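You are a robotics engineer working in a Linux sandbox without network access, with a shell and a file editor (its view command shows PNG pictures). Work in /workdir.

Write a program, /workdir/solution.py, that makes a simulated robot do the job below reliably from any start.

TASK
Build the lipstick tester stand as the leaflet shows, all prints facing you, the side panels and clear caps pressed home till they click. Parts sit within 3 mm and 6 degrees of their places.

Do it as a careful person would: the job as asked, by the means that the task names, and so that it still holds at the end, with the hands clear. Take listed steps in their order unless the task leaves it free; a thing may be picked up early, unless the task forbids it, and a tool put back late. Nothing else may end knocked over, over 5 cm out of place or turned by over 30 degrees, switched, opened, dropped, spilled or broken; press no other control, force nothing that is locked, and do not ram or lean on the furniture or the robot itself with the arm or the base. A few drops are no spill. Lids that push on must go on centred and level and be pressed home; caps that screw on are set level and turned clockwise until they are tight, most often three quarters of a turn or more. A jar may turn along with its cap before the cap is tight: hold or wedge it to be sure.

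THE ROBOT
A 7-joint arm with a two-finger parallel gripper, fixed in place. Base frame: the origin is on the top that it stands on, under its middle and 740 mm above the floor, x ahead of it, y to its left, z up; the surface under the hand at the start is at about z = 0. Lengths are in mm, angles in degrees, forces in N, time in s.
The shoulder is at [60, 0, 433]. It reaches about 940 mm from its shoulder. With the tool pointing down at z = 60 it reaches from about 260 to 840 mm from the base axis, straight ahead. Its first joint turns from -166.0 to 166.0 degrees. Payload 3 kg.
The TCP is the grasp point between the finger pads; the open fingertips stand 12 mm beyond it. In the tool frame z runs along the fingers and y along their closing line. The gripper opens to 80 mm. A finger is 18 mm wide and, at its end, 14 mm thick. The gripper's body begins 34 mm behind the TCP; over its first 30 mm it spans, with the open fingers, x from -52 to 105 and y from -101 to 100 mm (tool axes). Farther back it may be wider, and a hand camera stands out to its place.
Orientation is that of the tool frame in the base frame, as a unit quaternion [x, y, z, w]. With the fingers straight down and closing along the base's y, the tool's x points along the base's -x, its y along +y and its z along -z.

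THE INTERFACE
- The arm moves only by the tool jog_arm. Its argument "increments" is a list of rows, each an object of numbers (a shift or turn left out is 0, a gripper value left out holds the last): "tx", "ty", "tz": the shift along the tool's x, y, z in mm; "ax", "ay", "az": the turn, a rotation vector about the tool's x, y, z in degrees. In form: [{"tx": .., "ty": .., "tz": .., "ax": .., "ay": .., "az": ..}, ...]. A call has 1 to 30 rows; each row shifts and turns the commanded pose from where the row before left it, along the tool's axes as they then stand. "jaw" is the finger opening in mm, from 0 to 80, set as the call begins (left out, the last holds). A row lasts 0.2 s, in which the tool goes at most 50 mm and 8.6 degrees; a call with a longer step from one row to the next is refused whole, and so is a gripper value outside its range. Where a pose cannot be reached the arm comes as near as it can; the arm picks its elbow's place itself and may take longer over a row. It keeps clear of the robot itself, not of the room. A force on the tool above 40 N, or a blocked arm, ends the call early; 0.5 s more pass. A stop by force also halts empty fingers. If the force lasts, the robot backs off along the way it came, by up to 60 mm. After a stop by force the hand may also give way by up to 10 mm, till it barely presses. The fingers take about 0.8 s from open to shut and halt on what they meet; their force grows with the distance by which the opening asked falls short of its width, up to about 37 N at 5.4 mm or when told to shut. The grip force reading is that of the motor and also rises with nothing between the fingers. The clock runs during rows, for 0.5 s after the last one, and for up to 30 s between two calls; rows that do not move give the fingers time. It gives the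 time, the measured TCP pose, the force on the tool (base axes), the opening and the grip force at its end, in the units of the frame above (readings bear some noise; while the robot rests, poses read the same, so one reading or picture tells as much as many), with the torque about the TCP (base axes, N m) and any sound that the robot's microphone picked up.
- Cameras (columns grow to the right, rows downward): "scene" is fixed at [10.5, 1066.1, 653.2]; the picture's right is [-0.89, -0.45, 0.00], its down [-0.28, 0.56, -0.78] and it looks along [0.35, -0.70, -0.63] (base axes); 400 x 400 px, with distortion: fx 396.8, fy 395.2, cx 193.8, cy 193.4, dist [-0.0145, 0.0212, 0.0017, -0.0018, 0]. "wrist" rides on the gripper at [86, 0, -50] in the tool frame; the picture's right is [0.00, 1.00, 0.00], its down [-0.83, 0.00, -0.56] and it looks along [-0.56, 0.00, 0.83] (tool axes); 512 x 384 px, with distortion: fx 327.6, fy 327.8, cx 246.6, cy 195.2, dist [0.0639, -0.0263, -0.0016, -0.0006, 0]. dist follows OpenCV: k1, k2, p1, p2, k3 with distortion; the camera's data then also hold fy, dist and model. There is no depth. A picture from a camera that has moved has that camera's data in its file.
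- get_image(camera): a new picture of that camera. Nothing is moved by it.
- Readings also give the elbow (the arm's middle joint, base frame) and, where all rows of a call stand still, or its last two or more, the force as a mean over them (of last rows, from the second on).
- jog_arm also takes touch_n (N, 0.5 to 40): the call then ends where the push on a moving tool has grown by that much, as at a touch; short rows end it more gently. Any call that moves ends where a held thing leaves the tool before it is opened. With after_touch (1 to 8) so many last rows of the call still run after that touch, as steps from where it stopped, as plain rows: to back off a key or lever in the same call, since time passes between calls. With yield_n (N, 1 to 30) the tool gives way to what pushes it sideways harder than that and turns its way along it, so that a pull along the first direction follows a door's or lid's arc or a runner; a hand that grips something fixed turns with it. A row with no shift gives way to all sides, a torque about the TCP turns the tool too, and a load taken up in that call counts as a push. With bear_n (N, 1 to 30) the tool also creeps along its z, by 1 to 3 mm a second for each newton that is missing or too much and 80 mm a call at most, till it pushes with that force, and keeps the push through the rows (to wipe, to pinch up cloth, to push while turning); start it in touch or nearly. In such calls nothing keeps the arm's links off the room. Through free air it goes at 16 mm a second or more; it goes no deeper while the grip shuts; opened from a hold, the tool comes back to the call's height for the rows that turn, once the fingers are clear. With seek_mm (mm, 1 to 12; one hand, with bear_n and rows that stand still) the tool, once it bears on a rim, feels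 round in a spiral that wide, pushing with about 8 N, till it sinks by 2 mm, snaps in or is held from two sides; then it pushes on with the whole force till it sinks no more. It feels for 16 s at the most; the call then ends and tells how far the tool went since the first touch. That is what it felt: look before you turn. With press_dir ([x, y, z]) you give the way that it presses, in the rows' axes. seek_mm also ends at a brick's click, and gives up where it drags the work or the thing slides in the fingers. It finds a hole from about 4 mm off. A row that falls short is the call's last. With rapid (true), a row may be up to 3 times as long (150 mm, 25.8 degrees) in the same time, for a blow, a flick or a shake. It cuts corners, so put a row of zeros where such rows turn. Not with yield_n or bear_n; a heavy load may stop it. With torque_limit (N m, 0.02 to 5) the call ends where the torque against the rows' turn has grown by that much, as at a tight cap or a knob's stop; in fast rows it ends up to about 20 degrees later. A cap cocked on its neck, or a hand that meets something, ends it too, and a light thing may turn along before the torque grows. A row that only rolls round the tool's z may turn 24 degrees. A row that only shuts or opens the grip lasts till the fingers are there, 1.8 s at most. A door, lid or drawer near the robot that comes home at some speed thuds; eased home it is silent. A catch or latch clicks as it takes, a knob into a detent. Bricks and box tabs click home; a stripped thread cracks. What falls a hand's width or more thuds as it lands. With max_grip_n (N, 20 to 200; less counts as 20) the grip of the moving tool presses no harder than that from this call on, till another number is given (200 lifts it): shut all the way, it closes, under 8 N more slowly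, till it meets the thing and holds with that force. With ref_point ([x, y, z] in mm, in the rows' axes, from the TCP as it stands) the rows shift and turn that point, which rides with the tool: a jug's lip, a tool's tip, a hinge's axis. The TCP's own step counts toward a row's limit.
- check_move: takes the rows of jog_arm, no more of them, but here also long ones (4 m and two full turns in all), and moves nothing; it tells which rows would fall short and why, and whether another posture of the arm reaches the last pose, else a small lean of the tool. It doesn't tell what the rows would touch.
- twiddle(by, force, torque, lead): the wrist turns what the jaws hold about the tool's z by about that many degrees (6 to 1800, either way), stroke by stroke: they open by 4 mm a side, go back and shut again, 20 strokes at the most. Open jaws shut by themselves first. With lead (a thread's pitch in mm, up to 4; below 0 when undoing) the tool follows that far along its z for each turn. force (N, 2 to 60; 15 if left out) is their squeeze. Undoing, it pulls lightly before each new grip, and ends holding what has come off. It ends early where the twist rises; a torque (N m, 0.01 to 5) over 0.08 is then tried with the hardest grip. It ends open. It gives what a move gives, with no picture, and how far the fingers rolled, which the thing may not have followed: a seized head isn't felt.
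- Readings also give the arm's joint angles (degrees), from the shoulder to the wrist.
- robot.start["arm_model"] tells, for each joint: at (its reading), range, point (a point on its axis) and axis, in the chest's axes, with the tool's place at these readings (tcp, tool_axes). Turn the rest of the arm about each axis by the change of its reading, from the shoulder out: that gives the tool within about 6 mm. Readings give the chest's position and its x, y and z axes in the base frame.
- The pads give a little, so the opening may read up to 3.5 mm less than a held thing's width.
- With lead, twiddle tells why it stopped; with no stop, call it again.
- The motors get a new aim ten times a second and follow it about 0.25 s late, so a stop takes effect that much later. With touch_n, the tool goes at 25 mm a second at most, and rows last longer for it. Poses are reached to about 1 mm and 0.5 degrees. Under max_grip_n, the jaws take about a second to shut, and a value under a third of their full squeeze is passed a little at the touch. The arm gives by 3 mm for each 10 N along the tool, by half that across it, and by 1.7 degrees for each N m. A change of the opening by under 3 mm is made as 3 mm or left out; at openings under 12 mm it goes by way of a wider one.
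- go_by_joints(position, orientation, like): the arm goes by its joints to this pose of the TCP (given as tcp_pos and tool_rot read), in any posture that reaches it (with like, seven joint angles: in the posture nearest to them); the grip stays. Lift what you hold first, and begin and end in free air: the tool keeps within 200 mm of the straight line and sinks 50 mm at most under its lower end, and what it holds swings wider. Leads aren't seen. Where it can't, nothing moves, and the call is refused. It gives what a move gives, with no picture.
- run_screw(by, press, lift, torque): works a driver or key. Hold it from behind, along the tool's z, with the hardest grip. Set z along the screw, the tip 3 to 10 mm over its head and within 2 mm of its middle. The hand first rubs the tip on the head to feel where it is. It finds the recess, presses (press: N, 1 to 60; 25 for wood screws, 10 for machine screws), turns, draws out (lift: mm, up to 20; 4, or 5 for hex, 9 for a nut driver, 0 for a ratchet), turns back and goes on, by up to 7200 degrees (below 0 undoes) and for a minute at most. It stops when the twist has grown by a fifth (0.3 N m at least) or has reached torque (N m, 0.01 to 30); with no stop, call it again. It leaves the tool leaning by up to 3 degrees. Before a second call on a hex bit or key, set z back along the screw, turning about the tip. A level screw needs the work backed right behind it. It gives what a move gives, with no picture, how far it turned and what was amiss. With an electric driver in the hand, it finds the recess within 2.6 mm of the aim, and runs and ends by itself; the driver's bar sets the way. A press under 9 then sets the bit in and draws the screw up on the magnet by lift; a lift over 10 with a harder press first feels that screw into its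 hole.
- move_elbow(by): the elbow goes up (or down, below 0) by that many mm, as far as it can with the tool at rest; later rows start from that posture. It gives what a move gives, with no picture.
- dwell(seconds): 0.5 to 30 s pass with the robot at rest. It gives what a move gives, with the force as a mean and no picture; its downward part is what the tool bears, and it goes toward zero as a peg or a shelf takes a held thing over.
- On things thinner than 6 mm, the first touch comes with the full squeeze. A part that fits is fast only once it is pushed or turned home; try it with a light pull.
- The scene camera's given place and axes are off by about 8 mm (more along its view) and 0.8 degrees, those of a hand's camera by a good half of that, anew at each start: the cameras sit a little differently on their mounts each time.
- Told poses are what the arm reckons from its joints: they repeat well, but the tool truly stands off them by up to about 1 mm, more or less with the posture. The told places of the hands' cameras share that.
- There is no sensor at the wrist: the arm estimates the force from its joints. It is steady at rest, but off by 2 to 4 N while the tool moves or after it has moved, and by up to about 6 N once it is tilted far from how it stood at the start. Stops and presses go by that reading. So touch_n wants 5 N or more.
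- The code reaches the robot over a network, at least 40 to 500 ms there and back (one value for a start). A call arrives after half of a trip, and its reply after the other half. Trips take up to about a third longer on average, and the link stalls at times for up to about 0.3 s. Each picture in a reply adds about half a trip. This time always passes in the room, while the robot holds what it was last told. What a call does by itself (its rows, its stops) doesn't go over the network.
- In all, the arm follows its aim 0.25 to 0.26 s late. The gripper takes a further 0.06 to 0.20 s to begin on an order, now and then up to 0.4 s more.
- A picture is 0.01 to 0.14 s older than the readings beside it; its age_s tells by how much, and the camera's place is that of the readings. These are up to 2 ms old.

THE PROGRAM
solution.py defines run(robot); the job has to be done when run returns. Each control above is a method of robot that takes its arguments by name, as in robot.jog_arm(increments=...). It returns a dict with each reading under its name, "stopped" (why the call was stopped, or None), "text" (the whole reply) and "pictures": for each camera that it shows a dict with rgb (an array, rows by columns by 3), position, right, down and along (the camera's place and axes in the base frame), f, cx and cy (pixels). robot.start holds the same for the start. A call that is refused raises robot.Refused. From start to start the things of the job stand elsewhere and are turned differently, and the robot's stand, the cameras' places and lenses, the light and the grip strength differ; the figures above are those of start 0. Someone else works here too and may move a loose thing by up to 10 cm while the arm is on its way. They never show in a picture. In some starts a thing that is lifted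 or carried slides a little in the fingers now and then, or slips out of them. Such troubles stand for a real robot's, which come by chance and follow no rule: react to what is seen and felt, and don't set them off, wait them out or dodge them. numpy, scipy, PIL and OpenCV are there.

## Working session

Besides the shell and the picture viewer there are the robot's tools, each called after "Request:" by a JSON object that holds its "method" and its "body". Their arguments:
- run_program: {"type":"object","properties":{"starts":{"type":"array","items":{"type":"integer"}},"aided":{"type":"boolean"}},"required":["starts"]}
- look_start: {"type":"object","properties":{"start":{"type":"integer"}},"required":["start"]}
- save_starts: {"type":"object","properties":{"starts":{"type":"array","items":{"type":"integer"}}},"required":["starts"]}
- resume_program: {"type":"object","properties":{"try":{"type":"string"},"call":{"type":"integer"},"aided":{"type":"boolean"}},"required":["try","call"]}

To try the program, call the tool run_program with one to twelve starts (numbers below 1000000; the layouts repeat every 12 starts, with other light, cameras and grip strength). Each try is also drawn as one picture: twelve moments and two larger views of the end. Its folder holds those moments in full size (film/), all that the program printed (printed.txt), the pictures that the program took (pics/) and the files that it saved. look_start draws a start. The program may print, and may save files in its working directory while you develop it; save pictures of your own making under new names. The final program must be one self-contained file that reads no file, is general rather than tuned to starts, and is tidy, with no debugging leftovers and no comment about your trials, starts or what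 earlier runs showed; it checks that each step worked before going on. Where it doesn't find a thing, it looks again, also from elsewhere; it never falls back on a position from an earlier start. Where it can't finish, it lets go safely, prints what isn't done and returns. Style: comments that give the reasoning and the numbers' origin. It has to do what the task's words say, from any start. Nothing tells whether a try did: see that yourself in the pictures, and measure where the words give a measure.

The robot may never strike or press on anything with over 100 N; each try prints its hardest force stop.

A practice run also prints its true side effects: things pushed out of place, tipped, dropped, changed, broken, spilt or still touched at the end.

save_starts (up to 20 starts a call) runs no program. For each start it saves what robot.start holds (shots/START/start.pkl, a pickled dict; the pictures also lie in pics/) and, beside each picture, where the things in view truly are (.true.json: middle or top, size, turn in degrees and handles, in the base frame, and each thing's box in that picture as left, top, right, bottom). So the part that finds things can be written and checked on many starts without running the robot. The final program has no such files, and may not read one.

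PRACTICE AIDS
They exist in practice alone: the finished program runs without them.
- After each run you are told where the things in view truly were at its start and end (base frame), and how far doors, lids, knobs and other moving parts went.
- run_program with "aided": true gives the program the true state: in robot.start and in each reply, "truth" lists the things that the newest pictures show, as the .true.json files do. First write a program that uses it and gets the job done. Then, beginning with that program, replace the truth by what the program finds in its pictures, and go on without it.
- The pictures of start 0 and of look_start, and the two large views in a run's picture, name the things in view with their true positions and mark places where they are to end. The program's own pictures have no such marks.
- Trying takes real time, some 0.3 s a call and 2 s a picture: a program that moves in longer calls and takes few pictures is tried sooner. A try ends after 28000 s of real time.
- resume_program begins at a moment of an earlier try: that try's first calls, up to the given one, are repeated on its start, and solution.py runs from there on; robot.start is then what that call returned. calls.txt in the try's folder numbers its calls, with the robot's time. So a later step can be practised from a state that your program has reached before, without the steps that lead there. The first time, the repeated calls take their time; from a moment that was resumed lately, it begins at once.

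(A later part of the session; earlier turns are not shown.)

```bash
cd /workdir && cat src/f_job.py
```

```text
# ------------------------------------------------------------------- the job

# pose: in the plinth's frame; depth: from the rim to home; rise: where the way in begins.
Seat = namedtuple('Seat', 'kind pose depth rise')
# The leaflet's steps, with the places measured on the plinth, panels and bars.
# The white bar goes first, as the grey one would be in the hand's way.
HOLES = [shift(x - 28.5, y, z) for y, z in ((16.5, 74.5), (-39.5, 38.5)) for x in (-54, 0, 54)]
LIPSTICKS = [Seat(shade, hole, 13.5, 35) for shade, hole in zip(SHADES, HOLES)]
STEPS = [
    [Seat('panel', shift(x, -11.5, 8), 12, 35) for x in (-123.5, 66.5)],
    [Seat('white', shift(-28.5, -39.5, 34), 22, 45)],
    [Seat('grey', shift(-28.5, 16.5, 70), 22, 45)],
    LIPSTICKS[:3],
    LIPSTICKS[3:],
    [Seat('cap', raised(hole, 35.5), 21, 55) for hole in HOLES],
    [Seat('pot', shift(111.5, -26.5, 10), 10, 30)],
    [Seat('card', shift(-28.5, 60, 6), 14, 34)],
]
CLICKING = ('panel', 'cap')


class Job:
    def __init__(self, robot):
        self.arm = Arm(robot)
        self.scout = Scout(self.arm)
        self.planner = Planner(self.arm, self.scout)
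        self.origin = None  # where the held thing was taken from

    def loose(self, kind=None):
        return [t for t in self.arm.things if t.kind in KIT and t.kind != 'tray' and not t.seat
                and kind in (None, t.kind)]

    def fitted(self, seat):
        return next((t for t in self.arm.things if t.seat is seat), None)

    def pose_of(self, seat):
        return self.scout.plinth.pose @ seat.pose

    def hosts(self, seat):
        """The lipstick that a cap goes over, which is no obstacle to the fingers round the cap."""
        return [t for t in self.arm.things if seat.kind == 'cap' and t.seat and t.kind in SHADES
                and norm(t.seat.pose[:2, 3] - seat.pose[:2, 3]) < 1]

    # ---- single moves

    def pick(self, thing, way, views):
        """Go near, see that the thing is still there, and take it."""
        arm, before, middle, (_, grasp, stance) = self.arm, thing.pose, thing.middle(), way
        arm.jaws(stance.opening)
        arm.travel(stance.start, stance.q)
        view = self.scout.snap()
        if len(outline(thing, view, arm.bodies())[0]) > 30:
            if self.scout.refine(thing, [view]) < FOUND or norm(thing.middle() - middle) > 7:
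                thing.pose = before
                if not thing.steady:
                    raise Lost(thing)
            elif thing.askew or thing.kind == 'card':  # one view can't tell a lean
                self.scout.refine(thing, views + [view])
        goal = thing.pose @ inv(before) @ stance.pose
        arm.line(goal @ shift(z=-45))
        arm.jog(goal, step=5, touch_n=9)
        if arm.is_at(goal, 2.5):
            arm.jaws(0, max_grip_n=20 if thing.kind == 'cap' else 200)  # a cap's wall is thin
        if not (arm.is_at(goal, 4) and max(grasp.width - 3.5, 1) < arm.width < grasp.width + grasp.slack + 1.5):
            arm.jaws(stance.opening)
            arm.line(goal @ shift(z=-55))
            raise Lost(thing)
        arm.held, arm.hold, arm.grip, self.origin = thing, hold_of(grasp), arm.width, goal @ inv(grasp.pose)
        arm.line(raised(goal, 20), step=15)

    def hover(self, target, rise, but=()):
        """Carry the load to above its target. Gives the stance."""
        arm = self.arm
        stance = self.planner.stances(arm.held, [target], [Grasp(inv(arm.hold), arm.grip, 0)], rise, but)[0][0]
        if stance.pose is None:
            raise NoWay('there is no room to set it down')
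        arm.travel(stance.start, stance.q)
        return stance

    def bear(self, force, **options):
        self.arm.jog(self.arm.aim, bear_n=force, press_dir=(-self.arm.pose[2, :3]).tolist(), **options)

    def press_till_click(self, forces=(23, 30)):
        """Caps click at 12 to 18 N and panels under 25 N; the force reading may be 4 N off."""
        for force in forces:
            if not self.arm.clicked:
                self.bear(force, still=8)

    def settle_card(self, goal):
        """Let go bolt upright, the card would topple, kick its foot across the slot and
        lean by 3 degrees. So rock it one way between loose fingers, which levers its foot
        to the other wall, and rest it against that wall. A new try takes the other wall."""
        arm = self.arm
        across = self.scout.plinth.pose[:3, 1] * (1 if arm.held.mishaps % 2 else -1)
        arm.jaws(6)
        arm.jog([shift(*step * across) @ raised(goal, (arm.pose - goal)[2, 3]) for step in (-7, 2.5)], step=1.5)

    def feel_in(self, goal, depth):
        """Lower the load till it touches, then ease it in: first by a push, which
        the chamfers guide, then by a spiral. Gives how high it stays, and if it is in.
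        A load that has slid in the fingers touches early and stays high, but sinks as far."""
        arm = self.arm
        arm.jog(raised(goal, -6), step=2.5, touch_n=5)
        gap = first = (arm.pose - goal)[2, 3]
        for options in (dict(still=8), dict(still=2, seek_mm=3)):
            if max(2.5, first - depth + 2.5) < gap < depth + 14 and depth:
                self.bear(12, **options)
                gap = (arm.pose - goal)[2, 3]
        return gap, -5 < gap < max(depth - 4.5, first - 0.6 * depth)

    def let_go(self, pose, opening, rise):
        arm = self.arm
        thing, arm.held = arm.held, None
        thing.pose, thing.views = pose, []
        arm.jaws(opening)
        arm.line(raised(arm.pose, rise), step=15)

    def set_down(self, rest):
        stance = self.hover(rest, 35)
        slotted = self.arm.held.kind in ('panel', 'card') and rest[2, 2] > 0.99  # back into the rack
        self.feel_in(stance.pose, (26 - rest[2, 3]) * slotted)
        self.arm.held.margin = 1.0
        self.let_go(rest, stance.opening, 35)

    def stand_is_there(self, view):
        """False if the picture shows the stand's place, but not its edges there."""
        found = []
        for thing in self.arm.things:
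            if thing is self.scout.plinth or (thing.seat and thing.kind != 'cap'):
                points, *edges = outline(thing, view, self.arm.bodies() + [self.arm.held])
                if len(points):
                    offsets, trust = find_edges(view, *edges, 4)
                    depths = norm(apply(thing.pose, points) - view.eye())
                    found += list(trust * (np.abs(offsets) * depths / view.focal[0] < 2))
        return len(found) < 60 or np.mean(found) > 0.15

    def fit_in(self, thing, seat, askew):
        """Note a part as being in its seat."""
        thing.seat, thing.pose, thing.home, thing.askew = seat, self.pose_of(seat), seat.kind not in CLICKING, askew

    def insert(self, seat):
        """Put the load into its seat, measuring the stand anew after a miss."""
        arm, thing = self.arm, self.arm.held
        for attempt in range(3):
            if attempt:
                self.scout.check_stand()
            stance = self.hover(self.pose_of(seat), seat.rise, self.hosts(seat))
            if attempt or self.stand_is_there(self.scout.snap()):
                arm.clicked = False
                gap, inside = self.feel_in(stance.pose, seat.depth)
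                if inside:
                    if seat.kind == 'panel':
                        self.press_till_click()
                    elif seat.kind == 'cap':  # from 20 N on it slides in the fingers
                        self.press_till_click((16, 20))
                    elif seat.kind == 'card':
                        self.settle_card(stance.pose)
                    self.fit_in(thing, seat, gap > 2.5)
                    self.let_go(thing.pose, stance.opening, seat.rise)
                    thing.home |= arm.clicked
                    return
                arm.line(stance.start, step=10)
        thing.sure = False
        if seat.kind == 'cap' and gap > seat.depth + 14:  # its lid has met the lipstick's tip
            over = inv(thing.pose) @ flipped(thing)
            arm.hold, self.origin = arm.hold @ over, self.origin @ over
        raise Trouble('it does not go in')

    def deliver(self, seat):
        """Insert the load. If it slips out right over its seat, it has most likely fallen in."""
        arm = self.arm
        try:
            self.insert(seat)
        except Lost as lost:
            over = (self.pose_of(seat) @ inv(arm.hold))[:2, 3]
            if max(norm(place[:2] - over) for place in lost.places) > 4:
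                raise
            self.fit_in(lost.thing, seat, True)
            arm.line(raised(arm.pose, 20), step=15)

    def press(self, thing):
        """Press a part home with the shut fingertips, till it clicks."""
        arm = self.arm
        top = apply(thing.pose, [0, 12, 62] if thing.kind == 'panel' else [0, 0, thing.height])
        tools = np.array([shift(*top + tip_depth(lean) * Z) @ hand_down(yaw, lean)
                          for lean in (0, 10, -10) for yaw in range(0, 360, 15)])
        q, cost = arm.kin.postures(raised(tools, 20))
        room = arm.hand_room(tools, 0, [thing, *self.hosts(thing.seat)])
        cost += np.where(room > 2, -room / 10, np.inf) + 3 * (tools[:, 2, 2] > -0.999) + np.abs(q - arm.q).max(1) / 90
        k = np.argmin(cost)
        if not np.isfinite(cost[k]):
            raise Trouble('there is no room to press')
        arm.travel(raised(tools[k], 35))
        arm.jaws(0, max_grip_n=20)
        arm.clicked = False
        arm.jog(raised(tools[k], -3), step=2.5, touch_n=5)
        met = arm.reply['stopped'] and (arm.pose - tools[k])[2, 3] < thing.seat.depth
        if met:
            self.press_till_click()
        gap = (arm.pose - tools[k])[2, 3]
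        arm.line(raised(tools[k], 35))
        thing.home = arm.clicked
        if not (arm.clicked or met and gap < 3):
            raise Lost(thing)

    @staticmethod
    def sits(thing, target):
        """If a thing is within the task's 3 mm and 6 degrees of a pose."""
        miss = untwist(inv(target) @ thing.pose)
        return (norm(thing.middle() - apply(target, thing.height / 2 * Z)) < 3
                and (angle(thing.pose[:3, 2], Z) if thing.round else norm(miss[3:])) < 6)

    def verify(self, thing):
        """See that a part sits in its seat. A click is proof enough; if not
        even its height was felt, it takes two views to tell."""
        views = []
        for _ in range(3):
            views.append(self.scout.check_stand(thing, views))
            seen = Thing(thing.kind, thing.pose)
            seen.askew, seen.seat = thing.askew, thing.seat
            share = fit(seen, views, self.arm.bodies([thing]), *self.scout.leeway(seen))
            if (thing.home and thing.kind in CLICKING
                    or share > FOUND and self.sits(seen, thing.pose) and len(views) > thing.askew):
                thing.askew = False
                return
        if share < 0.3:
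            raise Lost(thing)
        thing.seat, thing.home, thing.pose, thing.askew = None, False, seen.pose, True
        raise Trouble(f'the {thing.kind} does not sit well')

    # ---- whole parts

    def move_aside(self, thing):
        """Move a part to a free place in front of the stand."""
        seat = next(s for step in STEPS for s in step if s.kind == thing.kind and not self.fitted(s))
        views = self.scout.inspect(thing)
        way, rest = self.planner.plan(thing, self.pose_of(seat), seat.rise, self.hosts(seat), -np.inf)
        self.pick(thing, way, views)
        self.set_down(rest)

    def is_barred(self, thing):
        """If the parts that are fitted before this one would keep the hand from it."""
        last = next(k for k, step in enumerate(STEPS) if any(seat.kind == thing.kind for seat in step))
        built, others = [Thing(s.kind, self.pose_of(s), 3) for step in STEPS[:last + 1] for s in step], self.loose()
        self.arm.things += built
        barred = self.planner.ease(thing, others)
        del self.arm.things[-len(built):]
        return barred > 12 and barred > self.planner.ease(thing, others) + 2

    def clear_back(self):
        """Move forward, while there is room, the parts that the stand would bar the hand from."""
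        for _ in range(3):
            for thing in self.loose():
                if thing.round and not thing.cleared and thing in self.arm.things:
                    thing.cleared = not self.is_barred(thing) or self.attempt(self.move_aside, thing)
                    if not thing.cleared and thing in self.arm.things:
                        self.make_room(thing)

    def make_room(self, thing):
        """Move a neighbour that keeps the hand from a part."""
        near = [t for t in self.loose() if t.round and t is not thing and thing.distance(t.middle()) < 140]
        near.sort(key=lambda t: (self.planner.ease(thing, [t]), thing.distance(t.middle())))
        return any(self.attempt(self.move_aside, other) for other in near[:3])

    def choose(self, seat):
        """The part for a seat: one that has fallen there, else the nearest of those
        that gave least trouble. Anything else that lies on the seat is moved first."""
        way_in = apply(self.pose_of(seat), Thing(seat.kind, shift()).skin(5))
        there = [t for t in self.loose() if t.distance(np.vstack([way_in, way_in + seat.rise * Z])).min() < 2]
        thing = min(self.loose(seat.kind), key=lambda t: (t not in there, t.mishaps, norm(t.middle())), default=None)
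        for other in there:
            if other is not thing:
                self.move_aside(other)
        return thing or self.scout.find_again(seat.kind, [])

    def mount(self, seat):
        """Bring one part to its seat, if need be by way of the table, and make it fast."""
        thing = self.fitted(seat)
        if not thing:
            thing = self.choose(seat)
            thing.mishaps += 1
            for limit in (9, 25, np.inf):
                views = self.scout.inspect(thing)
                target = self.pose_of(seat)
                if self.sits(thing, target):  # it was only lost from sight
                    self.fit_in(thing, seat, True)
                    break
                try:
                    way, rest = self.planner.plan(thing, target, seat.rise, self.hosts(seat), limit)
                except NoWay:
                    if thing.mishaps > 1:
                        self.make_room(thing)
                    raise
                self.pick(thing, way, views)
                if rest is target:
                    self.deliver(seat)
                    break
                self.set_down(rest)
        if not thing.home:
            self.press(thing)
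        if seat.kind != 'cap' or not thing.home:
            self.verify(thing)

    def recover(self, lost):
        """Find a lost thing at once, for till then it is an unknown obstacle."""
        old = lost.thing
        new = self.scout.find_again(old.kind, lost.places)
        new.mishaps, new.steady = old.mishaps, norm(new.middle() - old.middle()) < 4

    def attempt(self, action, *arguments):
        """Do something; if it goes wrong, get the hand free and find what is lost. Gives if it worked."""
        arm = self.arm
        try:
            action(*arguments)
            return True
        except Lost as lost:
            print(f'Looking again: {lost}.')
            arm.things.remove(lost.thing)
            self.attempt(self.recover, lost)
        except (Trouble, arm.robot.Refused, ValueError) as trouble:  # the last from a fit with too little to go on
            print(f'Trying again: {trouble}.')
            if arm.held and action not in (self.set_down, self.give_up_load):
                if not self.attempt(self.set_down, self.origin) and arm.held:
                    self.attempt(self.give_up_load)
        return False

    def give_up_load(self):
        """Lower the load on to whatever is under it, and open."""
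        arm, thing = self.arm, self.arm.held
        arm.jog(raised(arm.pose, 15 - arm.pose[2, 3]), step=5, touch_n=6)
        self.let_go(arm.pose @ arm.hold, arm.grip + 12, 40)
        raise Lost(thing)

    def build(self):
        """Gives the seats that stay empty."""
        if not any(self.attempt(self.scout.survey) for _ in range(3)):
            return [seat for step in STEPS for seat in step]
        for step in STEPS:
            self.clear_back()
            todo = list(step)
            for _ in range(6):
                todo = [seat for seat in todo if not self.attempt(self.mount, seat)]
            if todo:
                break
        return [seat for step in STEPS for seat in step if not (self.fitted(seat) and self.fitted(seat).home)]


def run(robot):
    job = Job(robot)
    left = job.build()
    if left and job.scout.plinth:
        job.attempt(job.scout.check_stand)  # which takes the hand clear of everything
    print('Not done: ' + ', '.join(seat.kind for seat in left) if left else 'The stand is built.')
```

```bash
cd /workdir && cat src/b_arm.py
```

```text
# ---------------------------------------------------------------- kinematics

class Kinematics:
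    """The arm as robot.start describes it. Joint angles are in degrees, and
    every method takes a stack of them, to weigh many candidates at once."""

    def __init__(self, start):
        model = start['arm_model']
        chest = shift(*start['chest position'])
        self.at = np.array(model['at'])
        self.low, self.high = np.array(model['range']).T
        self.points = apply(chest, model['point'])
        self.axes = unit(np.array(model['axis']))
        tool_axes = Rotation.from_matrix(np.array(model['tool_axes']).T).as_matrix()
        self.tool = chest @ rigid(tool_axes, model['tcp'])
        self.shoulder = self.points[0]

    def forward(self, q):
        """The tool's poses, and a point and the direction of each joint's axis."""
        R, t = np.tile(np.eye(3), (len(q), 1, 1)), np.zeros((len(q), 3))
        points, axes = [], []
        for point, axis, change in zip(self.points, self.axes, np.radians(q - self.at).T):
            points.append(R @ point + t)
            axes.append(R @ axis)
            K, change = np.cross(np.eye(3), axis), change[:, None, None]
            R = R @ (np.eye(3) + np.sin(change) * K + (1 - np.cos(change)) * (K @ K))
            t = points[-1] - R @ point
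        T = np.tile(np.eye(4), (len(q), 1, 1))
        T[:, :3, :3], T[:, :3, 3] = R, t
        return T @ self.tool, np.stack(points, 1), np.stack(axes, 1)

    def solve(self, goals, q, rounds=14, settle=False):
        """Damped least squares from the postures q. To `settle` is to use the spare
        freedom to keep the elbow up and the joints off their limits. Gives q and if it fits."""
        q = np.array(np.broadcast_to(q, (len(goals), 7)))
        for k in range(rounds + 1):
            T, points, axes = self.forward(q)
            spin = Rotation.from_matrix(goals[:, :3, :3] @ T[:, :3, :3].transpose(0, 2, 1))
            miss = np.hstack([(goals - T)[:, :3, 3] / 300, spin.as_rotvec()])
            if k == rounds:
                return q, norm(miss) < 0.002
            J = np.concatenate([np.cross(axes, T[:, None, :3, 3] - points) / 300, axes], 2)
            pull = np.maximum(self.low + 15 - q, 0) - np.maximum(q - self.high + 15, 0)
            weight = (pull != 0) * 1.0
            pull[:, 2], weight[:, 2] = -q[:, 2], 0.1
            weight *= 0.03 * 0.7 ** k if settle and k < rounds - 5 else 0
            damping = 1e-5 + 0.1 * np.sum(miss ** 2, 1)
            normal = J @ J.transpose(0, 2, 1) + (weight + damping[:, None])[:, None] * np.eye(7)
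            want = J @ miss[..., None] + (weight * np.radians(pull))[..., None]
            step = np.degrees(np.linalg.solve(normal, want)[..., 0])
            step *= np.minimum(1, 30 / (np.abs(step).max(1) + 1e-9))[:, None]
            q = np.clip(q + step, self.low + 0.5, self.high - 0.5)

    def within(self, goals):
        """A quick test of reach: up to the wrist, 207 mm behind the TCP, the links add up to 808 mm."""
        return norm(goals[:, :3, 3] - 207 * goals[:, :3, 2] - self.shoulder) < 808

    def postures(self, goals):
        """The easiest posture for each goal and its strain, infinite if there
        is none. Wrist bent either way and straight are tried in turn."""
        best, strain = np.zeros((len(goals), 7)), np.full(len(goals), np.inf)
        wrists = goals[:, :3, 3] - 207 * goals[:, :3, 2] - self.shoulder
        for swing, bend in ((0, 0), (-25, 70), (25, -70), (0, 140), (0, -140)):
            todo = np.nonzero((strain > 3) & self.within(goals))[0]
            if not len(todo):
                break
            q = np.tile([0.0, 25, swing, 115, bend, 40, 0], (len(todo), 1))
            q[:, 0] = heading(wrists[todo].T) - swing
            rest = inv(self.forward(q)[0]) @ goals[todo]
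            roll = np.degrees(np.arctan2(rest[:, 1, 0] - rest[:, 0, 1], rest[:, 0, 0] + rest[:, 1, 1]))
            lowest = (self.low[6] + self.high[6]) / 2 - 180
            q[:, 6] = (roll - lowest) % 360 + lowest
            q, fits = self.solve(goals[todo], q, 30, settle=True)
            new = np.where(fits, self.strain(q), np.inf)
            better = new < strain[todo]
            best[todo[better]], strain[todo[better]] = q[better], new[better]
        return best, strain

    def strain(self, q):
        """Grows near a joint's limit, with a swung elbow and with a straight one."""
        spare = np.minimum(q - self.low, self.high - q)
        spare[:, 3] = np.minimum(spare[:, 3], 0.6 * np.abs(q[:, 3] - 27))
        return np.sum(np.maximum(1 - spare / 15, 0) ** 2, 1) * 8 + np.abs(q[:, 2]) / 25 + (q[:, 4] / 100) ** 2


# -------------------------------------------------------------------- motion

class Trouble(Exception):
    """A step did not work out; the caller looks again and tries anew."""


class NoWay(Trouble):
    """There is no room for a move, which therefore was not begun."""


class Lost(Trouble):
    """A thing is not where it should be; `places` are where to look for it."""

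    def __init__(self, thing, places=None):
        super().__init__(f'the {thing.kind} is not where it should be')
        self.thing, self.places = thing, [thing.middle()] if places is None else places


class Arm:
    """Moves the tool, keeping clear of `things`."""

    def __init__(self, robot):
        self.robot = robot
        self.kin = Kinematics(robot.start)
        self.things = [Thing('mount', shift(), 4), Thing('pole', shift(-150, 180)),
                       Thing('column', shift(*self.kin.shoulder[:2]), 10)]
        self.held = self.hold = None  # the thing in the fingers, and its pose in the tool frame
        self.grip = 0.0  # the opening with which it was taken
        self.random = np.random.default_rng(0)
        self.clicked = False  # set by a click, cleared by whoever listens for one
        self.reply = robot.start
        self.take(robot.start)
        self.aim = self.pose

    def take(self, reply):
        """Note a reply's readings, and raise the alarm if the fingers have shut on nothing."""
        self.reply, before = reply, np.array(self.reply['tcp_pos'])
        self.pose = rigid(Rotation.from_quat(reply['tool_rot']).as_matrix(), reply['tcp_pos'])
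        self.q = np.array(reply['joint angles'])
        self.width = reply['width']
        self.clicked |= any(sound in str(reply.get('heard')) for sound in ('snap', 'click'))
        if self.held and (self.width < 0.4 * self.grip or 'left the tool' in str(reply['stopped'])):
            thing, self.held, self.aim = self.held, None, self.pose
            raise Lost(thing, [(before + self.pose[:3, 3]) / 2, before])
        return reply

    def obstacles(self, but=()):
        return [t for t in self.things if t is not self.held and t not in but]

    def bodies(self, but=()):
        """The obstacles that are really there, and so can hide something."""
        return [t for t in self.obstacles(but) if t.kind not in KEEP_OUTS]

    def hand_room(self, poses, opening, but=(), enough=30.0):
        """Room around the hand. The fingertips may come right down to the table."""
        body, tips = apply(poses, HAND), apply(poses, fingers(opening))
        room = room_around(np.hstack([body, tips]), self.obstacles(but), enough)
        room = np.minimum(room, 2 * body[..., 2].min(1))
        return np.where(tips[..., 2].min(1) < 0, -1, room)

    def link_room(self, q):
        """Room around the forearm and wrist, as balls 62 mm in radius (they
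        bulge by 75 mm along the sixth axis), and between hand and upper arm."""
        T, joints, axes = self.kin.forward(q)
        elbow, wrist, flange = joints[:, 3], joints[:, 5], joints[:, 6]
        balls = [elbow + (wrist - elbow) * s for s in np.linspace(0, 1, 7)]
        balls += [wrist + 75 * axes[:, 5], wrist + 65 * axes[:, 5] + (elbow - wrist) / 4]
        balls = np.stack(balls + [flange - back * T[:, :3, 2] for back in (60, 107, 135)], 1)
        outer = [t for t in self.obstacles() if t.kind != 'column']
        room = np.minimum(room_around(balls, outer, 100.0), balls[..., 2].min(1)) - 62
        upper = np.stack([joints[:, 1] + (elbow - joints[:, 1]) * s for s in (0.2, 0.5, 0.8)], 1)
        gaps = norm(apply(T, HAND[::12])[:, :, None] - upper[:, None])
        return np.minimum(room, gaps.min((1, 2)) - 85)

    def path_room(self, q):
        """Room at each posture of a free move, for the load too."""
        poses = self.kin.forward(q)[0]
        points = [HAND[::2], fingers(self.width)[::2]]
        if self.held:
            points.append(apply(self.hold, self.held.skin(12)))
        points = apply(poses, np.vstack(points))
        room = np.minimum(room_around(points, self.obstacles()), points[..., 2].min(1))
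        return np.minimum(room, self.link_room(q))

    def jog(self, goals, step=30.0, still=0, **options):
        """Go through the poses in straight lines, then stand for `still` rows."""
        rows, here = [], self.aim
        for goal in np.reshape(goals, (-1, 4, 4)):
            way = untwist(inv(here) @ goal)
            count = int(np.ceil(max(norm(way[:3]) / step, norm(way[3:]) / 7, 1e-6)))
            stops = [twist(way * k / count) for k in range(count + 1)]
            rows += [untwist(inv(a) @ b) for a, b in zip(stops, stops[1:])]
            here = goal
        rows += [np.zeros(6)] * still
        rows = [dict(zip(('tx', 'ty', 'tz', 'ax', 'ay', 'az'), map(float, row))) for row in rows]
        for first in range(0, len(rows), 30):
            if self.take(self.robot.jog_arm(increments=rows[first:first + 30], **options))['stopped']:
                break
        feeling = self.reply['stopped'] or 'bear_n' in options or 'yield_n' in options
        self.aim = self.pose if feeling or not self.is_at(here, 2.5) else here
        return self.reply

    def is_at(self, goal, within):
        miss = untwist(inv(self.pose) @ goal)
        return norm(miss[:3]) < within and norm(miss[3:]) < within

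    def line(self, goal, step=30.0, **options):
        """Go straight to a pose. After a press the robot's own aim lies deeper
        than the tool, by an untold amount, which a second try makes up."""
        for _ in range(2):
            if self.jog(goal, step, **options)['stopped']:
                break
            if self.is_at(goal, 2.5):
                return
        raise Trouble(f"a move fell short ({self.reply['stopped']})")

    def jaws(self, opening, still=1, **options):
        return self.jog(self.aim, still=still, jaw=float(opening), **options)

    def swing(self, q, longest=50.0):
        """Go to the posture q by the joints. Over a long leg the robot may
        choose a way of its own, so no joint turns by more than `longest`."""
        for stop in np.linspace(self.q, q, int(np.abs(q - self.q).max() / longest) + 2)[1:]:
            goal = self.kin.forward(stop[None])[0][0]
            try:
                self.take(self.robot.go_by_joints(
                    position=goal[:3, 3].tolist(), like=stop.tolist(),
                    orientation=Rotation.from_matrix(goal[:3, :3]).as_quat().tolist()))
            except self.robot.Refused as refusal:
                if longest < 10:
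                    raise Trouble(f'a move was refused ({refusal})') from None
                self.swing(stop, longest / 2)
            self.aim = self.pose
            if self.reply['stopped'] or not self.is_at(goal, 6):
                raise Trouble(f"a move fell short ({self.reply['stopped']})")

    def column(self, pose, q):
        """Heights straight above a pose that the arm can rise to, with their postures."""
        heights = np.array([0, 20, 45, 75, 110, 150, 200, 260.0])
        above, fits = self.kin.solve(np.array([raised(pose, h) for h in heights]), q)
        above[0], fits[0] = q, True
        room = self.path_room(above)
        fits[1:] &= (room[1:] >= min(room[0], 10) - 3) & (np.abs(np.diff(above, axis=0)).max(1) < 35)
        good = np.logical_and.accumulate(fits)
        good &= room >= min(room[good].max(), 10)
        return heights[good], above[good]

    def is_free(self, a, b, room_a, room_b, wanted):
        """If the joints can go straight from a to b, with the wanted room except
        near tighter ends, and within what go_by_joints allows the tool."""
        q = np.linspace(a, b, int(np.abs(b - a).max() / 2.5) + 5)
        tcp = self.kin.forward(q)[0][:, :3, 3]
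        if (tcp[:, 2].min() < min(tcp[0, 2], tcp[-1, 2]) - 35
                or norm(tcp - np.linspace(tcp[0], tcp[-1], len(q))).max() > 150):
            return False
        need = np.minimum(wanted, np.minimum(room_a - 2 + 0.2 * norm(tcp - tcp[0]),
                                             room_b - 2 + 0.2 * norm(tcp - tcp[-1])))
        return all((self.path_room(q[k::4]) >= need[k::4]).all() for k in (2, 0, 1, 3))

    def detours(self, q, other):
        """Random postures: some a little above q, some on the way from
        it to a high posture in which the tool is over all on the table."""
        pose = self.kin.forward(q[None])[0][0]
        steps = self.random.normal([0, 0, 50, 0, 0, 0], [70, 70, 50, 8, 8, 8], (30, 6))
        steps[:8, 2:] = 5, 0, 0, 0  # level ones lead out from under something
        close, fits = self.kin.solve(np.array([shift(*s[:3]) @ pose @ twist(s * [0, 0, 0, 1, 1, 1])
                                               for s in steps]), q)
        between = q + (other - q) * self.random.uniform(-0.1, 0.5, (15, 1))
        high = np.array([[b[0] + b[2], -10, 0, 130, 0, 60, b[6] + b[4]] for b in between])
        far = between + (high - between) * self.random.uniform(0.2, 1, (15, 1))
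        return np.clip(np.vstack([close[fits], far]), self.kin.low + 3, self.kin.high - 3)

    def route(self, goal, q_goal, rooms=(20, 20, 12, 12, 8, 8)):
        """A free way: straight up, across by the joints, and straight down.
        Low ways come first, so that a load has least far to fall. It is the
        shortest path through a few postures, each leg tested only when needed.
        If there is none, other postures are tried, and with less room."""
        lifts, first = self.column(self.pose, self.q)
        drops, last = self.column(goal, q_goal)
        vias = np.vstack([self.detours(first[min(3, len(first) - 1)], q_goal),
                          self.detours(last[min(3, len(last) - 1)], self.q)])
        nodes = np.vstack([first, last, vias[self.path_room(vias) > rooms[0] + 0.5]])
        room, z = self.path_room(nodes), self.kin.forward(nodes)[0][:, 2, 3]
        queue, done = [(lift, i, (i,)) for i, lift in enumerate(lifts)], set()
        for _ in range(6000):
            if not queue:
                break
            cost, i, path = heapq.heappop(queue)
            if i < 0:
                return lifts[path[0]], nodes[list(path)]
            j = path[max(len(path) - 2, 0)]
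            if i in done or (j != i and not self.is_free(nodes[j], nodes[i], room[j], room[i], rooms[0])):
                continue
            done.add(i)
            if 0 <= i - len(first) < len(last):
                heapq.heappush(queue, (cost + drops[i - len(first)], -1, path))
            for k in set(range(len(first), len(nodes))) - done:
                leg = 150 + np.abs(nodes[k] - nodes[i]).max() + 0.3 * (z[i] + z[k])
                heapq.heappush(queue, (cost + leg, k, path + (k,)))
        if len(rooms) == 1:
            raise NoWay('there is no free way')
        return self.route(goal, q_goal, rooms[1:])

    def travel(self, goal, q_goal=None):
        """Go to a pose in free air."""
        if q_goal is None:
            q, strain = self.kin.postures(goal[None])
            if not np.isfinite(strain[0]):
                raise NoWay('a pose is out of reach')
            q_goal = q[0]
        if self.path_room(q_goal[None])[0] < -2:
            raise NoWay('something is in the way')
        near = np.abs(q_goal - self.q).max() < 25
        if near:
            room = self.path_room(np.linspace(self.q, q_goal, 8))
            near = room.min() > min(room[0], room[-1], 14) - 1
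        if not near:
            for _ in range(3):  # on the way up the robot picks its own posture
                lift, stops = self.route(goal, q_goal)
                if lift:
                    self.line(raised(self.pose, lift))
                if np.abs(stops[0] - self.q).max() < 12:
                    break
            for q in stops[1:]:
                self.swing(q)
        self.line(goal)
```

```bash
cd /workdir && cat src/c_plan.py; cat tracer.py; cat tr.sh; cat ov.py; cat dev.py; cat ed.py; ls runs | tail -20
```

```text
# ------------------------------------------------------------------ grasping

# pose: of the tool in the part's frame; width: of the part there; cost: 0 for the
# best hold; slack: how much wider the part is to fingers that come askew.
Grasp = namedtuple('Grasp', 'pose width cost slack', defaults=[0])
# Where the tool is to be, the arm's posture at the start of its last straight
# stretch, that start, and the finger opening that fits in there.
Stance = namedtuple('Stance', 'cost pose q start opening')
NO_STANCE = Stance(np.inf, None, None, None, None)
Way = namedtuple('Way', 'cost grasp stance')


def tip_depth(lean):
    """How far the lowest corner of a leaning finger (18 mm wide) is under the TCP."""
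    return 12.7 * abs(np.cos(np.radians(lean))) + 9 * abs(np.sin(np.radians(lean)))


def round_grasps(thing):
    """Side grasps; a lean of 0 is from the part's top. Those near 45 degrees
    suit a part both lying and standing, so they can turn it upright."""
    radius = thing.solids[0].half[0]
    for lean in (0, 10, -10, 20, -20, 30, -30, 38, -38, 45, -45):
        if thing.kind in SHADES:  # by the sleeve, since the palm must clear the tip
            height, width = 37 + tip_depth(lean), 16
        else:
            height, width = thing.height - 14, 2 * radius
        yield Grasp(shift(z=height) @ hand_down(0, lean), width, (lean / 25) ** 2)
    for lean in (45, 50, 70, 90, -90, -110, -135):
        back = max(0, tip_depth(90 - lean) + 1 - radius) * np.sign(lean)  # tips off the table
        height = {'cap': 28, 'pot': 34}.get(thing.kind, 31) if abs(lean) < 60 else 22
        yield Grasp(shift(-back, 0, height) @ hand_down(0, lean), 2 * radius, 1 + (abs(lean) - 45) / 45)


def awkward_round_grasps(thing, random):
    """Random grasps that come askew, by the ends or with the very fingertips,
    to fetch a part from beside something or from the end of the arm's reach."""
    radius, lipstick, standing = thing.solids[0].half[0], thing.kind in SHADES, abs(thing.pose[2, 2]) > 0.7
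    width, side = 16 if lipstick and standing else 2 * radius, resting_poses(thing)[1]
    for yaw, lean, tilt, off in random.uniform([0, -52, -15, 0], [360, 52, 15, 1], (60 if standing else 900, 4)):
        tool = turn('z', yaw) @ turn('x', tilt) @ hand_down(0, lean)
        skew = abs(tilt) if standing else 90 - abs(90 - yaw % 180)
        sin, cos = np.sin(np.radians(skew)), np.cos(np.radians(skew))
        span = min(thing.height * sin + width * cos, (width + 18 * sin) / cos)  # over the ends, or a pad's edges
        tips = [apply(tool, finger)[:, 2].min() for finger in np.split(fingers(span + 6), 2)]
        cost = 4 + (tilt / 9) ** 2 + 4 * sin * cos
        if standing:
            height = 37 - min(tips) if lipstick else thing.height - 14
            tool = shift(*-off * 12 * tool[:2, 2], height) @ tool
            yield Grasp(tool, width, cost + 3 * off ** 2, 2 * np.ceil((span - width) / 2))
        elif max(tips) - min(tips) < radius - 1 and (skew < 35 or not lipstick):  # its tip is soft
            along = -6 - 12 * off if lipstick else (2 * off - 1) * max(0, 10 - skew / 4)
            tool = shift(along, 0, max(radius, 1.5 - min(tips))) @ tool
            yield Grasp(inv(side) @ tool, width, cost, 2 * np.ceil((span - width) / 2))


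def hold_of(grasp):
    """The part's pose in the shut fingers: taken up to 40 degrees askew, it turns square to the pads."""
    hold = inv(grasp.pose)
    if grasp.slack and abs(hold[1, 2]) < 0.65:
        return rigid(Rotation.align_vectors(hold[:3, 2] * (X + Z), hold[:3, 2])[0].as_matrix()) @ hold
    return hold


def flat_grasps(thing):
    """Grasps across the part's thickness, from above."""
    for side in (1, -1):
        for lean in (0, 10, -10, 20, -20, 30, -30):
            cost = (lean / 20) ** 2
            if thing.kind == 'panel':  # on the tall half, but near the middle
                yield Grasp(shift(0, 9, 56 + abs(lean) / 7) @ hand_down(90 * side, lean), 6, cost)
            elif thing.kind == 'card':  # off the middle, so that the camera sees down one edge
                if lean <= 0:
                    yield Grasp(shift(-28 * side, 0, 182 - lean / 6) @ hand_down(90 - 90 * side, lean), 3, cost)
            elif abs(lean) <= 20:
                for along, tips in ((0, 2), (27, 2), (-27, 2), (0, 9)):  # a shallow hold lifts the palm
                    yield Grasp(shift(along, 0, tip_depth(lean) + tips) @ hand_down(90 - 90 * side, lean),
                                34, cost + abs(along) / 12 + (tips - 2) / 3)


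def awkward_flat_grasps(thing, random):
    """Random grasps across any of the boxes that make up a fallen part."""
    down, floor = -thing.pose[2, :3], apply(thing.pose, thing.skin(1e3))[:, 2].min()
    pad = np.array([(x, 0, z) for x in np.arange(-8, 9, 2) for z in np.arange(-7, 12, 2)])  # 4 mm2 a point
    for _ in range(1200):
        solid = thing.solids[random.integers(len(thing.solids))]
        across = np.eye(3)[random.integers(3)] * random.choice([-1, 1])
        width = 2 * abs(solid.half @ across)
        if width > 64 or abs(down @ across) > 0.75:
            continue
        along = unit(down - (down @ across) * across)
        point = solid.centre + solid.half * random.uniform(-1, 1, 3) * (1 - np.abs(across))
        lean = np.clip(random.normal(0, 50), -45, 45)  # 45 degrees either way stands a flat part up
        tool = rigid(np.c_[np.cross(across, along), across, along], point) @ turn('y', lean)
        hand = np.vstack([fingers(width + 6), fingers(max(width + 12, 14)), HAND])
        sunk = floor + 1.2 - apply(thing.pose @ tool, hand[:2 * len(FINGER)])[:, 2].min()
        tool = tool @ shift(z=-max(sunk, 0) / (down @ tool[:3, 2]))
        area = 4 * np.sum(solid.distance(apply(tool, pad)) < 0)
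        way_in = apply(thing.pose @ tool, np.vstack([hand, hand - 15 * Z, hand - 30 * Z]))
        if area > 15 and thing.distance(way_in).min() + thing.margin > 1.5:
            yield Grasp(tool, width, 3 + 100 / area + norm(point - Z * thing.height / 3) / 15)


def grasps_for(thing):
    return list(round_grasps(thing) if thing.round else flat_grasps(thing))


def awkward_grasps_for(thing, random):
    return list((awkward_round_grasps if thing.round else awkward_flat_grasps)(thing, random))


def resting_poses(thing):
    """The steady poses of a part on the table, its middle over the origin: under four times as high as wide."""
    turns = [('y', 0), ('y', 90)] + [('y', -90), ('x', 90), ('x', -90), ('x', 180)] * (not thing.round)
    poses = [turn(*t) @ shift(z=-thing.height / 2) for t in turns]
    corners = thing.solids[0].skin(1e3) if thing.round else thing.skin(1e3)
    return [raised(pose, -points[:, 2].min()) for pose, points in zip(poses, apply(np.array(poses), corners))
            if np.ptp(points[:, 2]) < 4 * np.ptp(points[:, :2], axis=0).min()]


class Planner:
    """Chooses grasps that have room and can be reached at both ends of a move."""

    def __init__(self, arm, scout):
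        self.arm, self.scout = arm, scout

    def stances(self, thing, poses, grasps, rise=None, but=()):
        """For each pose of the thing and each grasp, the best stance. To pick,
        the tool comes along its axis; to set down, from `rise` mm above."""
        index, tools = [], []
        holds = [inv(hold_of(grasp)) if rise else grasp.pose for grasp in grasps]
        for i, pose in enumerate(poses):
            spins = [0]
            if thing.round:  # if it lies, its x axis is spun to point down or up
                spins = range(0, 360, 15) if abs(pose[2, 2]) > 0.7 else heading(-pose[2]) + np.array([0, 180])
            spun = pose @ np.array([turn('z', spin) for spin in spins])
            for j, hold in enumerate(holds):
                steep = [T for T in spun @ hold if T[2, 2] < -0.6 and (abs(T[2, 1]) < 0.3 or not thing.round)]
                tools += steep
                index += [(i, j)] * len(steep)
        best = [[NO_STANCE] * len(grasps) for _ in poses]
        if not tools:
            return best
        index, tools, kin = np.array(index), np.array(tools), self.arm.kin
        starts = shift(z=rise) @ tools if rise else tools @ shift(z=-55)
        widths = np.array([grasps[j].width + grasps[j].slack for j in index[:, 1]])
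        cost, opening = np.full(len(tools), np.inf), widths + 0.0
        for gap, penalty in ((12, 0), (6, 1.5)):  # the fingers open less where it is tight
            for width in set(widths):
                todo = np.nonzero((widths == width) & (cost > penalty) & kin.within(tools))[0]
                room = np.full(len(todo), 12.0)
                for path in (tools, (tools + starts) / 2, starts, raised(tools, 25)):
                    live = room > 1
                    if live.any():
                        room[live] = np.minimum(room[live], self.arm.hand_room(
                            path[todo[live]], max(width + gap, 14), (thing, *but), 12.0))
                new = np.where(room > 1, ((12 - room) / 3.5) ** 2 + penalty, np.inf)
                opening[todo[new < cost[todo]]] = max(width + gap, 14)
                cost[todo] = np.minimum(cost[todo], new)
        live = np.nonzero(np.isfinite(cost))[0]
        if len(live):
            q, strain = kin.postures(tools[live])
            q_start, fits = kin.solve(starts[live], q)
            fits &= np.isfinite(strain) & (np.abs(q_start - q).max(1) < 40)
            fits &= np.minimum(self.arm.link_room(q), self.arm.link_room(q_start)) > 8
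            total = cost[live] + (strain + kin.strain(q_start)) / 2
            for k in np.nonzero(fits)[0]:
                n = live[k]
                i, j = index[n]
                if total[k] < best[i][j].cost:
                    best[i][j] = Stance(total[k], tools[n], q_start[k], starts[n], opening[n])
        return best

    def ways(self, thing, but=()):
        """The ways to pick a thing up, were the things `but` gone; the best first."""
        ways = []
        for awkward in (False, True):
            if all(way.cost > 9 for way in ways) or not (thing.round or thing.upright()):
                grasps = awkward_grasps_for(thing, self.arm.random) if awkward else grasps_for(thing)
                stances = self.stances(thing, [thing.pose], grasps, but=but)[0]
                ways += [Way(g.cost + s.cost, g, s) for g, s in zip(grasps, stances) if s is not NO_STANCE]
        return sorted(ways, key=lambda way: way.cost)

    def ease(self, thing, but):
        return min([way.cost for way in self.ways(thing, but)], default=np.inf)

    def spots(self, thing):
        """Free places on the table in front of the stand, the roomiest first."""
        grid = apply(self.scout.plinth.pose, [(x, y, 12) for x in range(-260, 181, 40) for y in range(-390, -119, 30)])
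        reach = norm(grid[:, :2] - self.arm.kin.shoulder[:2])
        grid = grid[(reach > 330) & (reach < 640) & (self.scout.inland(grid) > 90)]  # it might roll
        room = room_around(grid[:, None], self.arm.obstacles([thing]), 130.0)
        chosen = []
        for k in np.argsort(-room):
            if all(norm(grid[k] - c) > 70 for c in chosen):
                chosen.append(grid[k])
        return chosen[:5]

    def rests(self, thing, pose):
        """A resting pose at the free places, turned every way."""
        yaws = [0] if thing.round and pose[2, 2] > 0.9 else range(0, 360, 30)
        rests = np.array([shift(*spot[:2]) @ turn('z', yaw) @ pose for spot in self.spots(thing) for yaw in yaws])
        return rests[room_around(apply(rests, thing.skin()), self.arm.obstacles([thing])) > 25] if len(rests) else []

    def plan(self, thing, seat, rise, but, limit):
        """The way to pick a thing up, and where to set it down: in its seat or,
        if that costs over `limit`, at a place from where it is better to take."""
        ways, choices = self.ways(thing)[:24 if thing.round else None], []
        if limit > 0:
            seated = self.stances(thing, [seat], [way.grasp for way in ways], rise, but)[0]
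            choices += [(way.cost + down.cost, way, seat) for way, down in zip(ways, seated)]
        if ways and thing.kind != 'card' and all(cost > limit for cost, _, _ in choices):  # it can't be had flat
            ways = ways[:10] if thing.round else ways[::len(ways) // 40 + 1]
            for pose in resting_poses(thing):
                grasps, rests = grasps_for(thing), self.rests(thing, pose)
                if not thing.round and pose[2, 2] < 0.9:
                    grasps = awkward_grasps_for(Thing(thing.kind, pose), self.arm.random)
                seated = self.stances(thing, [seat], grasps, rise, but)[0]
                grasps = [g._replace(cost=g.cost + s.cost) for g, s in zip(grasps, seated) if s is not NO_STANCE]
                grasps = sorted(grasps, key=lambda grasp: grasp.cost)[:16]
                for rest, downs, ups in zip(rests, self.stances(thing, rests, [way.grasp for way in ways], 35),
                                            self.stances(thing, rests, grasps)):
                    later = min([40] + [grasp.cost + up.cost for grasp, up in zip(grasps, ups)])
                    choices += [((way.cost + down.cost) / 2 + later + 3, way, rest) for way, down in zip(ways, downs)]
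        cost, way, rest = min(choices, key=lambda choice: choice[0], default=(np.inf, None, None))
        if not np.isfinite(cost):
            raise NoWay(f'no grasp of the {thing.kind} has room')
        return way, rest
# development tracing of core's methods
import core,time,traceback,numpy as np,pickle,functools,sys
from core import *
import dev
D={'depth':0,'robot':None,'job':None,'t0':time.process_time()}
def ps(T):
    if abs(T[2,2])>0.9: return '(%.1f %.1f %.1f y%.1f%s)'%(*T[:3,3],heading(T[:,0]),'' if T[2,2]>0.9995 else ' t%.1f'%angle(T[:3,2],Z))
    return '(%.1f %.1f %.1f top>%.0f t%.0f)'%(*T[:3,3],heading(T[:,2]),angle(T[:3,2],Z))
def fmt(a):
    if isinstance(a,Thing): return a.kind+ps(a.pose)
    if isinstance(a,Seat): return 'seat:%s(%.0f,%.0f)'%(a.kind,*a.pose[:2,3])
    if isinstance(a,Grasp): return 'grasp(%.0f %.0f %.0f lean%.0f c%.1f)'%(*a.pose[:3,3],angle(a.pose[:3,2],-Z),a.cost)
    if isinstance(a,Way): return 'way(c%.1f %s yaw%.0f tilt%.0f %s o%.0f)'%(a.cost,fmt(a.grasp),heading(-a.stance.pose[:,0]),angle(a.stance.pose[:3,2],-Z),'slack%d'%a.grasp.slack if a.grasp.slack else '',a.stance.opening)
    if isinstance(a,Stance): return 'stance(c%.1f o%s)'%(a.cost,a.opening)
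    if isinstance(a,View): return 'V%d'%getattr(a,'n',-1)
    if isinstance(a,np.ndarray): return ps(a) if a.shape==(4,4) else (str(a.round(1).tolist()) if a.size<8 else 'arr')
    if isinstance(a,(list,tuple)): return '['+' '.join(fmt(x) for x in a[:6])+']'
    if isinstance(a,(float,np.floating)): return '%.2f'%a
    return str(a)[:40]
def say(*a):
    r=D['robot']; print('%4d %5.0f %4.0f'%(r.n,r.last['time'],time.process_time()-D['t0']),' '*D['depth']+' '.join(a),file=D['out'],flush=True)
def wrap(cls,name,enter=False):
    f=getattr(cls,name)
    @functools.wraps(f)
    def g(*a,**k):
        args=' '.join(fmt(x) for x in (a[1:] if isinstance(cls,type) else a[:2]))
        if enter: say('>',name,args); D['depth']+=1
        try: r=f(*a,**k)
        except Exception as e:
            if enter: D['depth']-=1
            say('!',name,type(e).__name__,str(e))
            if isinstance(e,ValueError) and not getattr(e,'told',0): e.told=1; traceback.print_exc(file=D['out']); print('VALUEERROR',e)
            raise
        if enter: D['depth']-=1
        else: say(name,args,'->',fmt(r),*( ['now',fmt(a[1])] if name in('refine','calibrate') else ['now',fmt(a[0])] if name=='fit' else []))
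        return r
    setattr(cls,name,g)
def install(robot,out):
    D['robot']=robot; D['out']=out
    if D.get('done'): return
    D['done']=1
    snap=Scout.snap
    def s(self):
        v=snap(self); v.n=D['robot'].n
        if D.get('states') is not None:
            pickle.dump((v.n,[(t.kind,t.pose) for t in self.arm.things if t is not self.arm.held],self.camera.slant,self.camera.wood,self.arm.width,(self.arm.held.kind,self.arm.pose@self.arm.hold) if self.arm.held else None,[(t.margin,t.sure,t.askew) for t in self.arm.things if t is not self.arm.held],self.table),D['states']); D['states'].flush()
        return v
    Scout.snap=s
    for n in 'survey find_plinth overview inspect check_stand find_again'.split(): wrap(Scout,n,True)
    for n in 'search calibrate refine'.split(): wrap(Scout,n)
    for n in 'mount pick insert press verify move_aside clear_back make_room set_down give_up_load'.split(): wrap(Job,n,True)
    for n in 'feel_in stand_is_there is_barred'.split(): wrap(Job,n)
    wrap(Planner,'plan')
    for k,f in list(FACING.items()):
        def g(t,v,o,f=f):
            r=f(t,v,o); say('facing',fmt(t),fmt(v),fmt(float(r))); return r
        FACING[k]=g
    fit0=core.fit
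    def fit1(t,views,*a,**k):
        r=fit0(t,views,*a,**k)
        if sys._getframe(1).f_code.co_name in('verify',):
            j=D['job']; ref=j.arm.pose@j.arm.hold if j.arm.held is t else None
            say(' fit',fmt(t),fmt(r),*(['d',fmt(untwist(inv(ref)@t.pose))] if ref is not None else []))
        return r
    core.fit=fit1
    init=Job.__init__
    def i(self,r): init(self,r); D['job']=self
    Job.__init__=i
def run(robot):
    r=dev.Log(robot); D['states']=open('states.pkl','wb'); install(r,open('trace.txt','w'))
    try: core.run(r)
    except Exception: traceback.print_exc(file=sys.stdout); traceback.print_exc(file=D['out'])
    print('calls',r.n,'time',r.last['time'],'cpu',round(time.process_time()-D['t0']))
    j=D['job']
    if j.scout.plinth: print('plinth',ps(j.scout.plinth.pose))
# short trace: tr.sh DIR from to
awk -v a=${2:-0} -v b=${3:-99999} '$1>=a && $1<=b' $1/trace.txt | grep -v ' fit \| refine \|facing\|> inspect\|> pick\|> check_stand\|gauge V[0-9]* -> False\|there V[0-9]* -> True\|> verify\|> insert\|> overview' | sed 's/  */ /g' | cut -c1-${4:-150}
# overlay the program's beliefs on logged pictures: ov.py DIR n n n ...
import sys,pickle,cv2,numpy as np,dev,core
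from core import *
def states(d):
    S={}
    with open(d+'/states.pkl','rb') as f:
        while True:
            try: s=pickle.load(f); S[s[0]]=s
            except Exception: return S
def view_of(L,S,n,m=None):
    st=L[0][3]; cam=Camera(st['pictures']['wrist'],rigid(Rotation.from_quat(st['tool_rot']).as_matrix(),st['tcp_pos']))
    s=S[m or n]; cam.slant=s[2]; cam.wood=s[3]
    return View(L[n][3]['pictures']['wrist'],cam,S[n][4])
def world(d,n,at=None):
    L=dev.readlog(d); S=states(d); s=S[max(k for k in S if k<=n)]
    class R: start=L[0][3]
    j=Job(R); arm=j.arm
    arm.things=[Thing(k,p,{'leaflet':4,'easel':5,'rack':2,'mount':4,'column':10}.get(k,1.0 if k in KIT else 0)) for k,p in s[1]]
    if len(s)>6:
        for t,x in zip(arm.things,s[6]): t.margin,t.sure,t.askew=x
        j.scout.table=s[7]
    j.scout.camera.slant,j.scout.camera.wood=s[2],s[3]
    j.scout.plinth=next((t for t in arm.things if t.kind=='plinth'),None)
    arm.take([e[3] for e in L[:(at or n)+1] if 'tcp_pos' in e[3]][-1]); arm.aim=arm.pose
    return j,L,S
def draw(v,things,sc=1):
    im=cv2.resize(v.rgb.astype(np.uint8),None,fx=sc,fy=sc,interpolation=cv2.INTER_CUBIC)
    for t in things:
        if t.coloured:
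            p=outline(t,v,[o for o in things if o.kind not in('unseen','goods','sign','easel')])[1]
            for x,y in ((p+0.5)*sc-0.5).round().astype(int): cv2.circle(im,(int(x),int(y)),0 if sc<2 else 1,(0,255,0),-1)
    return im
def grid(ims,cols):
    while len(ims)%cols: ims.append(ims[0]*0)
    return np.vstack([np.hstack(ims[i:i+cols]) for i in range(0,len(ims),cols)])
if __name__=='__main__':
    d=sys.argv[1]; L=dev.readlog(d); S=states(d); ims=[]; a=sys.argv[2:]
    sc=2 if len(a)<3 else 1
    for x in a:
        raw=x.endswith('r'); x=x.rstrip('r')
        n=int(x.split(':')[0]); m=int(x.split(':')[1]) if ':' in x else n
        m=min(k for k in S if k>=m) if m<=max(S) else max(S)
        v=view_of(L,S,n,m); T=[Thing(k,p) for k,p in S[m][1]]+([Thing(*S[n][5])] if S[n][5] else [])
        im=draw(v,[] if raw else T,sc); cv2.putText(im,str(n),(4,16),0,0.6,(255,0,0),2); ims.append(im)
    cv2.imwrite('v/ov.png',grid(ims,min(3,len(ims)) if len(ims)!=4 else 2)[...,::-1])
# development helpers: logging proxy and truth
import pickle,time,json
class Log:
    def __init__(s,robot,verbose=True):
        s._r=robot; s.start=robot.start; s.Refused=robot.Refused; s.n=0; s.verbose=verbose; s.last=robot.start; s.f=open('log.pkl','wb'); s.t0=time.time(); s.tag=''; s.err=open('refused.txt','w',buffering=1)
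        pickle.dump((0,'start',{},robot.start,''),s.f)
    def __getattr__(s,name):
        def call(**k):
            try: r=getattr(s._r,name)(**k)
            except s.Refused as e:
                print('REFUSED',name,s.last['tcp_pos'],s.last['joint angles'],{a:[round(x,1) for x in b] for a,b in k.items() if a in('position','like')},e,file=s.err); s.n+=1; pickle.dump((s.n,name,k,{'refused':str(e)},s.tag),s.f); raise
            s.n+=1; pickle.dump((s.n,name,k,r,s.tag),s.f); s.f.flush()
            if 'tcp_pos' in r: s.last=r
            if 'leant' in r['text']: print('LEANT',s.n,[a for a in r if 'leant' in a])
            if r.get('truth'): s.truth=r['truth']
            return r
        return call
def readlog(d):
    out=[]
    with open(d+'/log.pkl','rb') as f:
        while True:
            try: out.append(pickle.load(f))
            except Exception: return out
KIND={'lipstick stand plinth':'plinth','white tier bar':'white','grey tier bar':'grey','header card':'card','applicator pot':'pot','stepped side panel':'panel','clear lipstick cap':'cap','lipstick rack':'tray'}
def kind_of(t): return KIND.get(t['name'],t['name'].split()[0])
def truth_pose(t):
    from core import shift,turn
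    c=t['centre']
    if t['tilt']<20: return shift(c[0],c[1],t['foot_top_z'][0])@turn('z',t['yaw'])
    return shift(*c)@turn('z',t['yaw'])@turn('y',t['tilt'])@shift(z=-t['size'][2]/2)
def start_truth(n):
    T={}
    for c in('scene','wrist'):
        for t in json.load(open(f'/workdir/shots/{n%12}/pics/000_{c}.true.json'))['things']: T[(t['name'],tuple(t['centre']))]=t
    return list(T.values())
def sub(p,*pairs):
    p='/workdir/src/'+p; s=open(p).read()
    for a,b in zip(pairs[::2],pairs[1::2]):
        assert s.count(a)==1,(p,a,s.count(a)); s=s.replace(a,b)
    open(p,'w').write(s)
def between(p,a,b,new):
    p='/workdir/src/'+p; s=open(p).read(); assert s.count(a)==1,(a,s.count(a)); i=s.index(a); j=s.index(b,i+1) if b else len(s)
    open(p,'w').write(s[:i]+new+s[j:])
027_start9
028_start10
028_start14
028_start19
028_start4
028_start6
028_start8
029_start2
029_start3
030_start3
030_start7
031_start36
031_start37
032_start36
033_start36
034_start36
035_start38
035_start40
035_start41
035_start42
```

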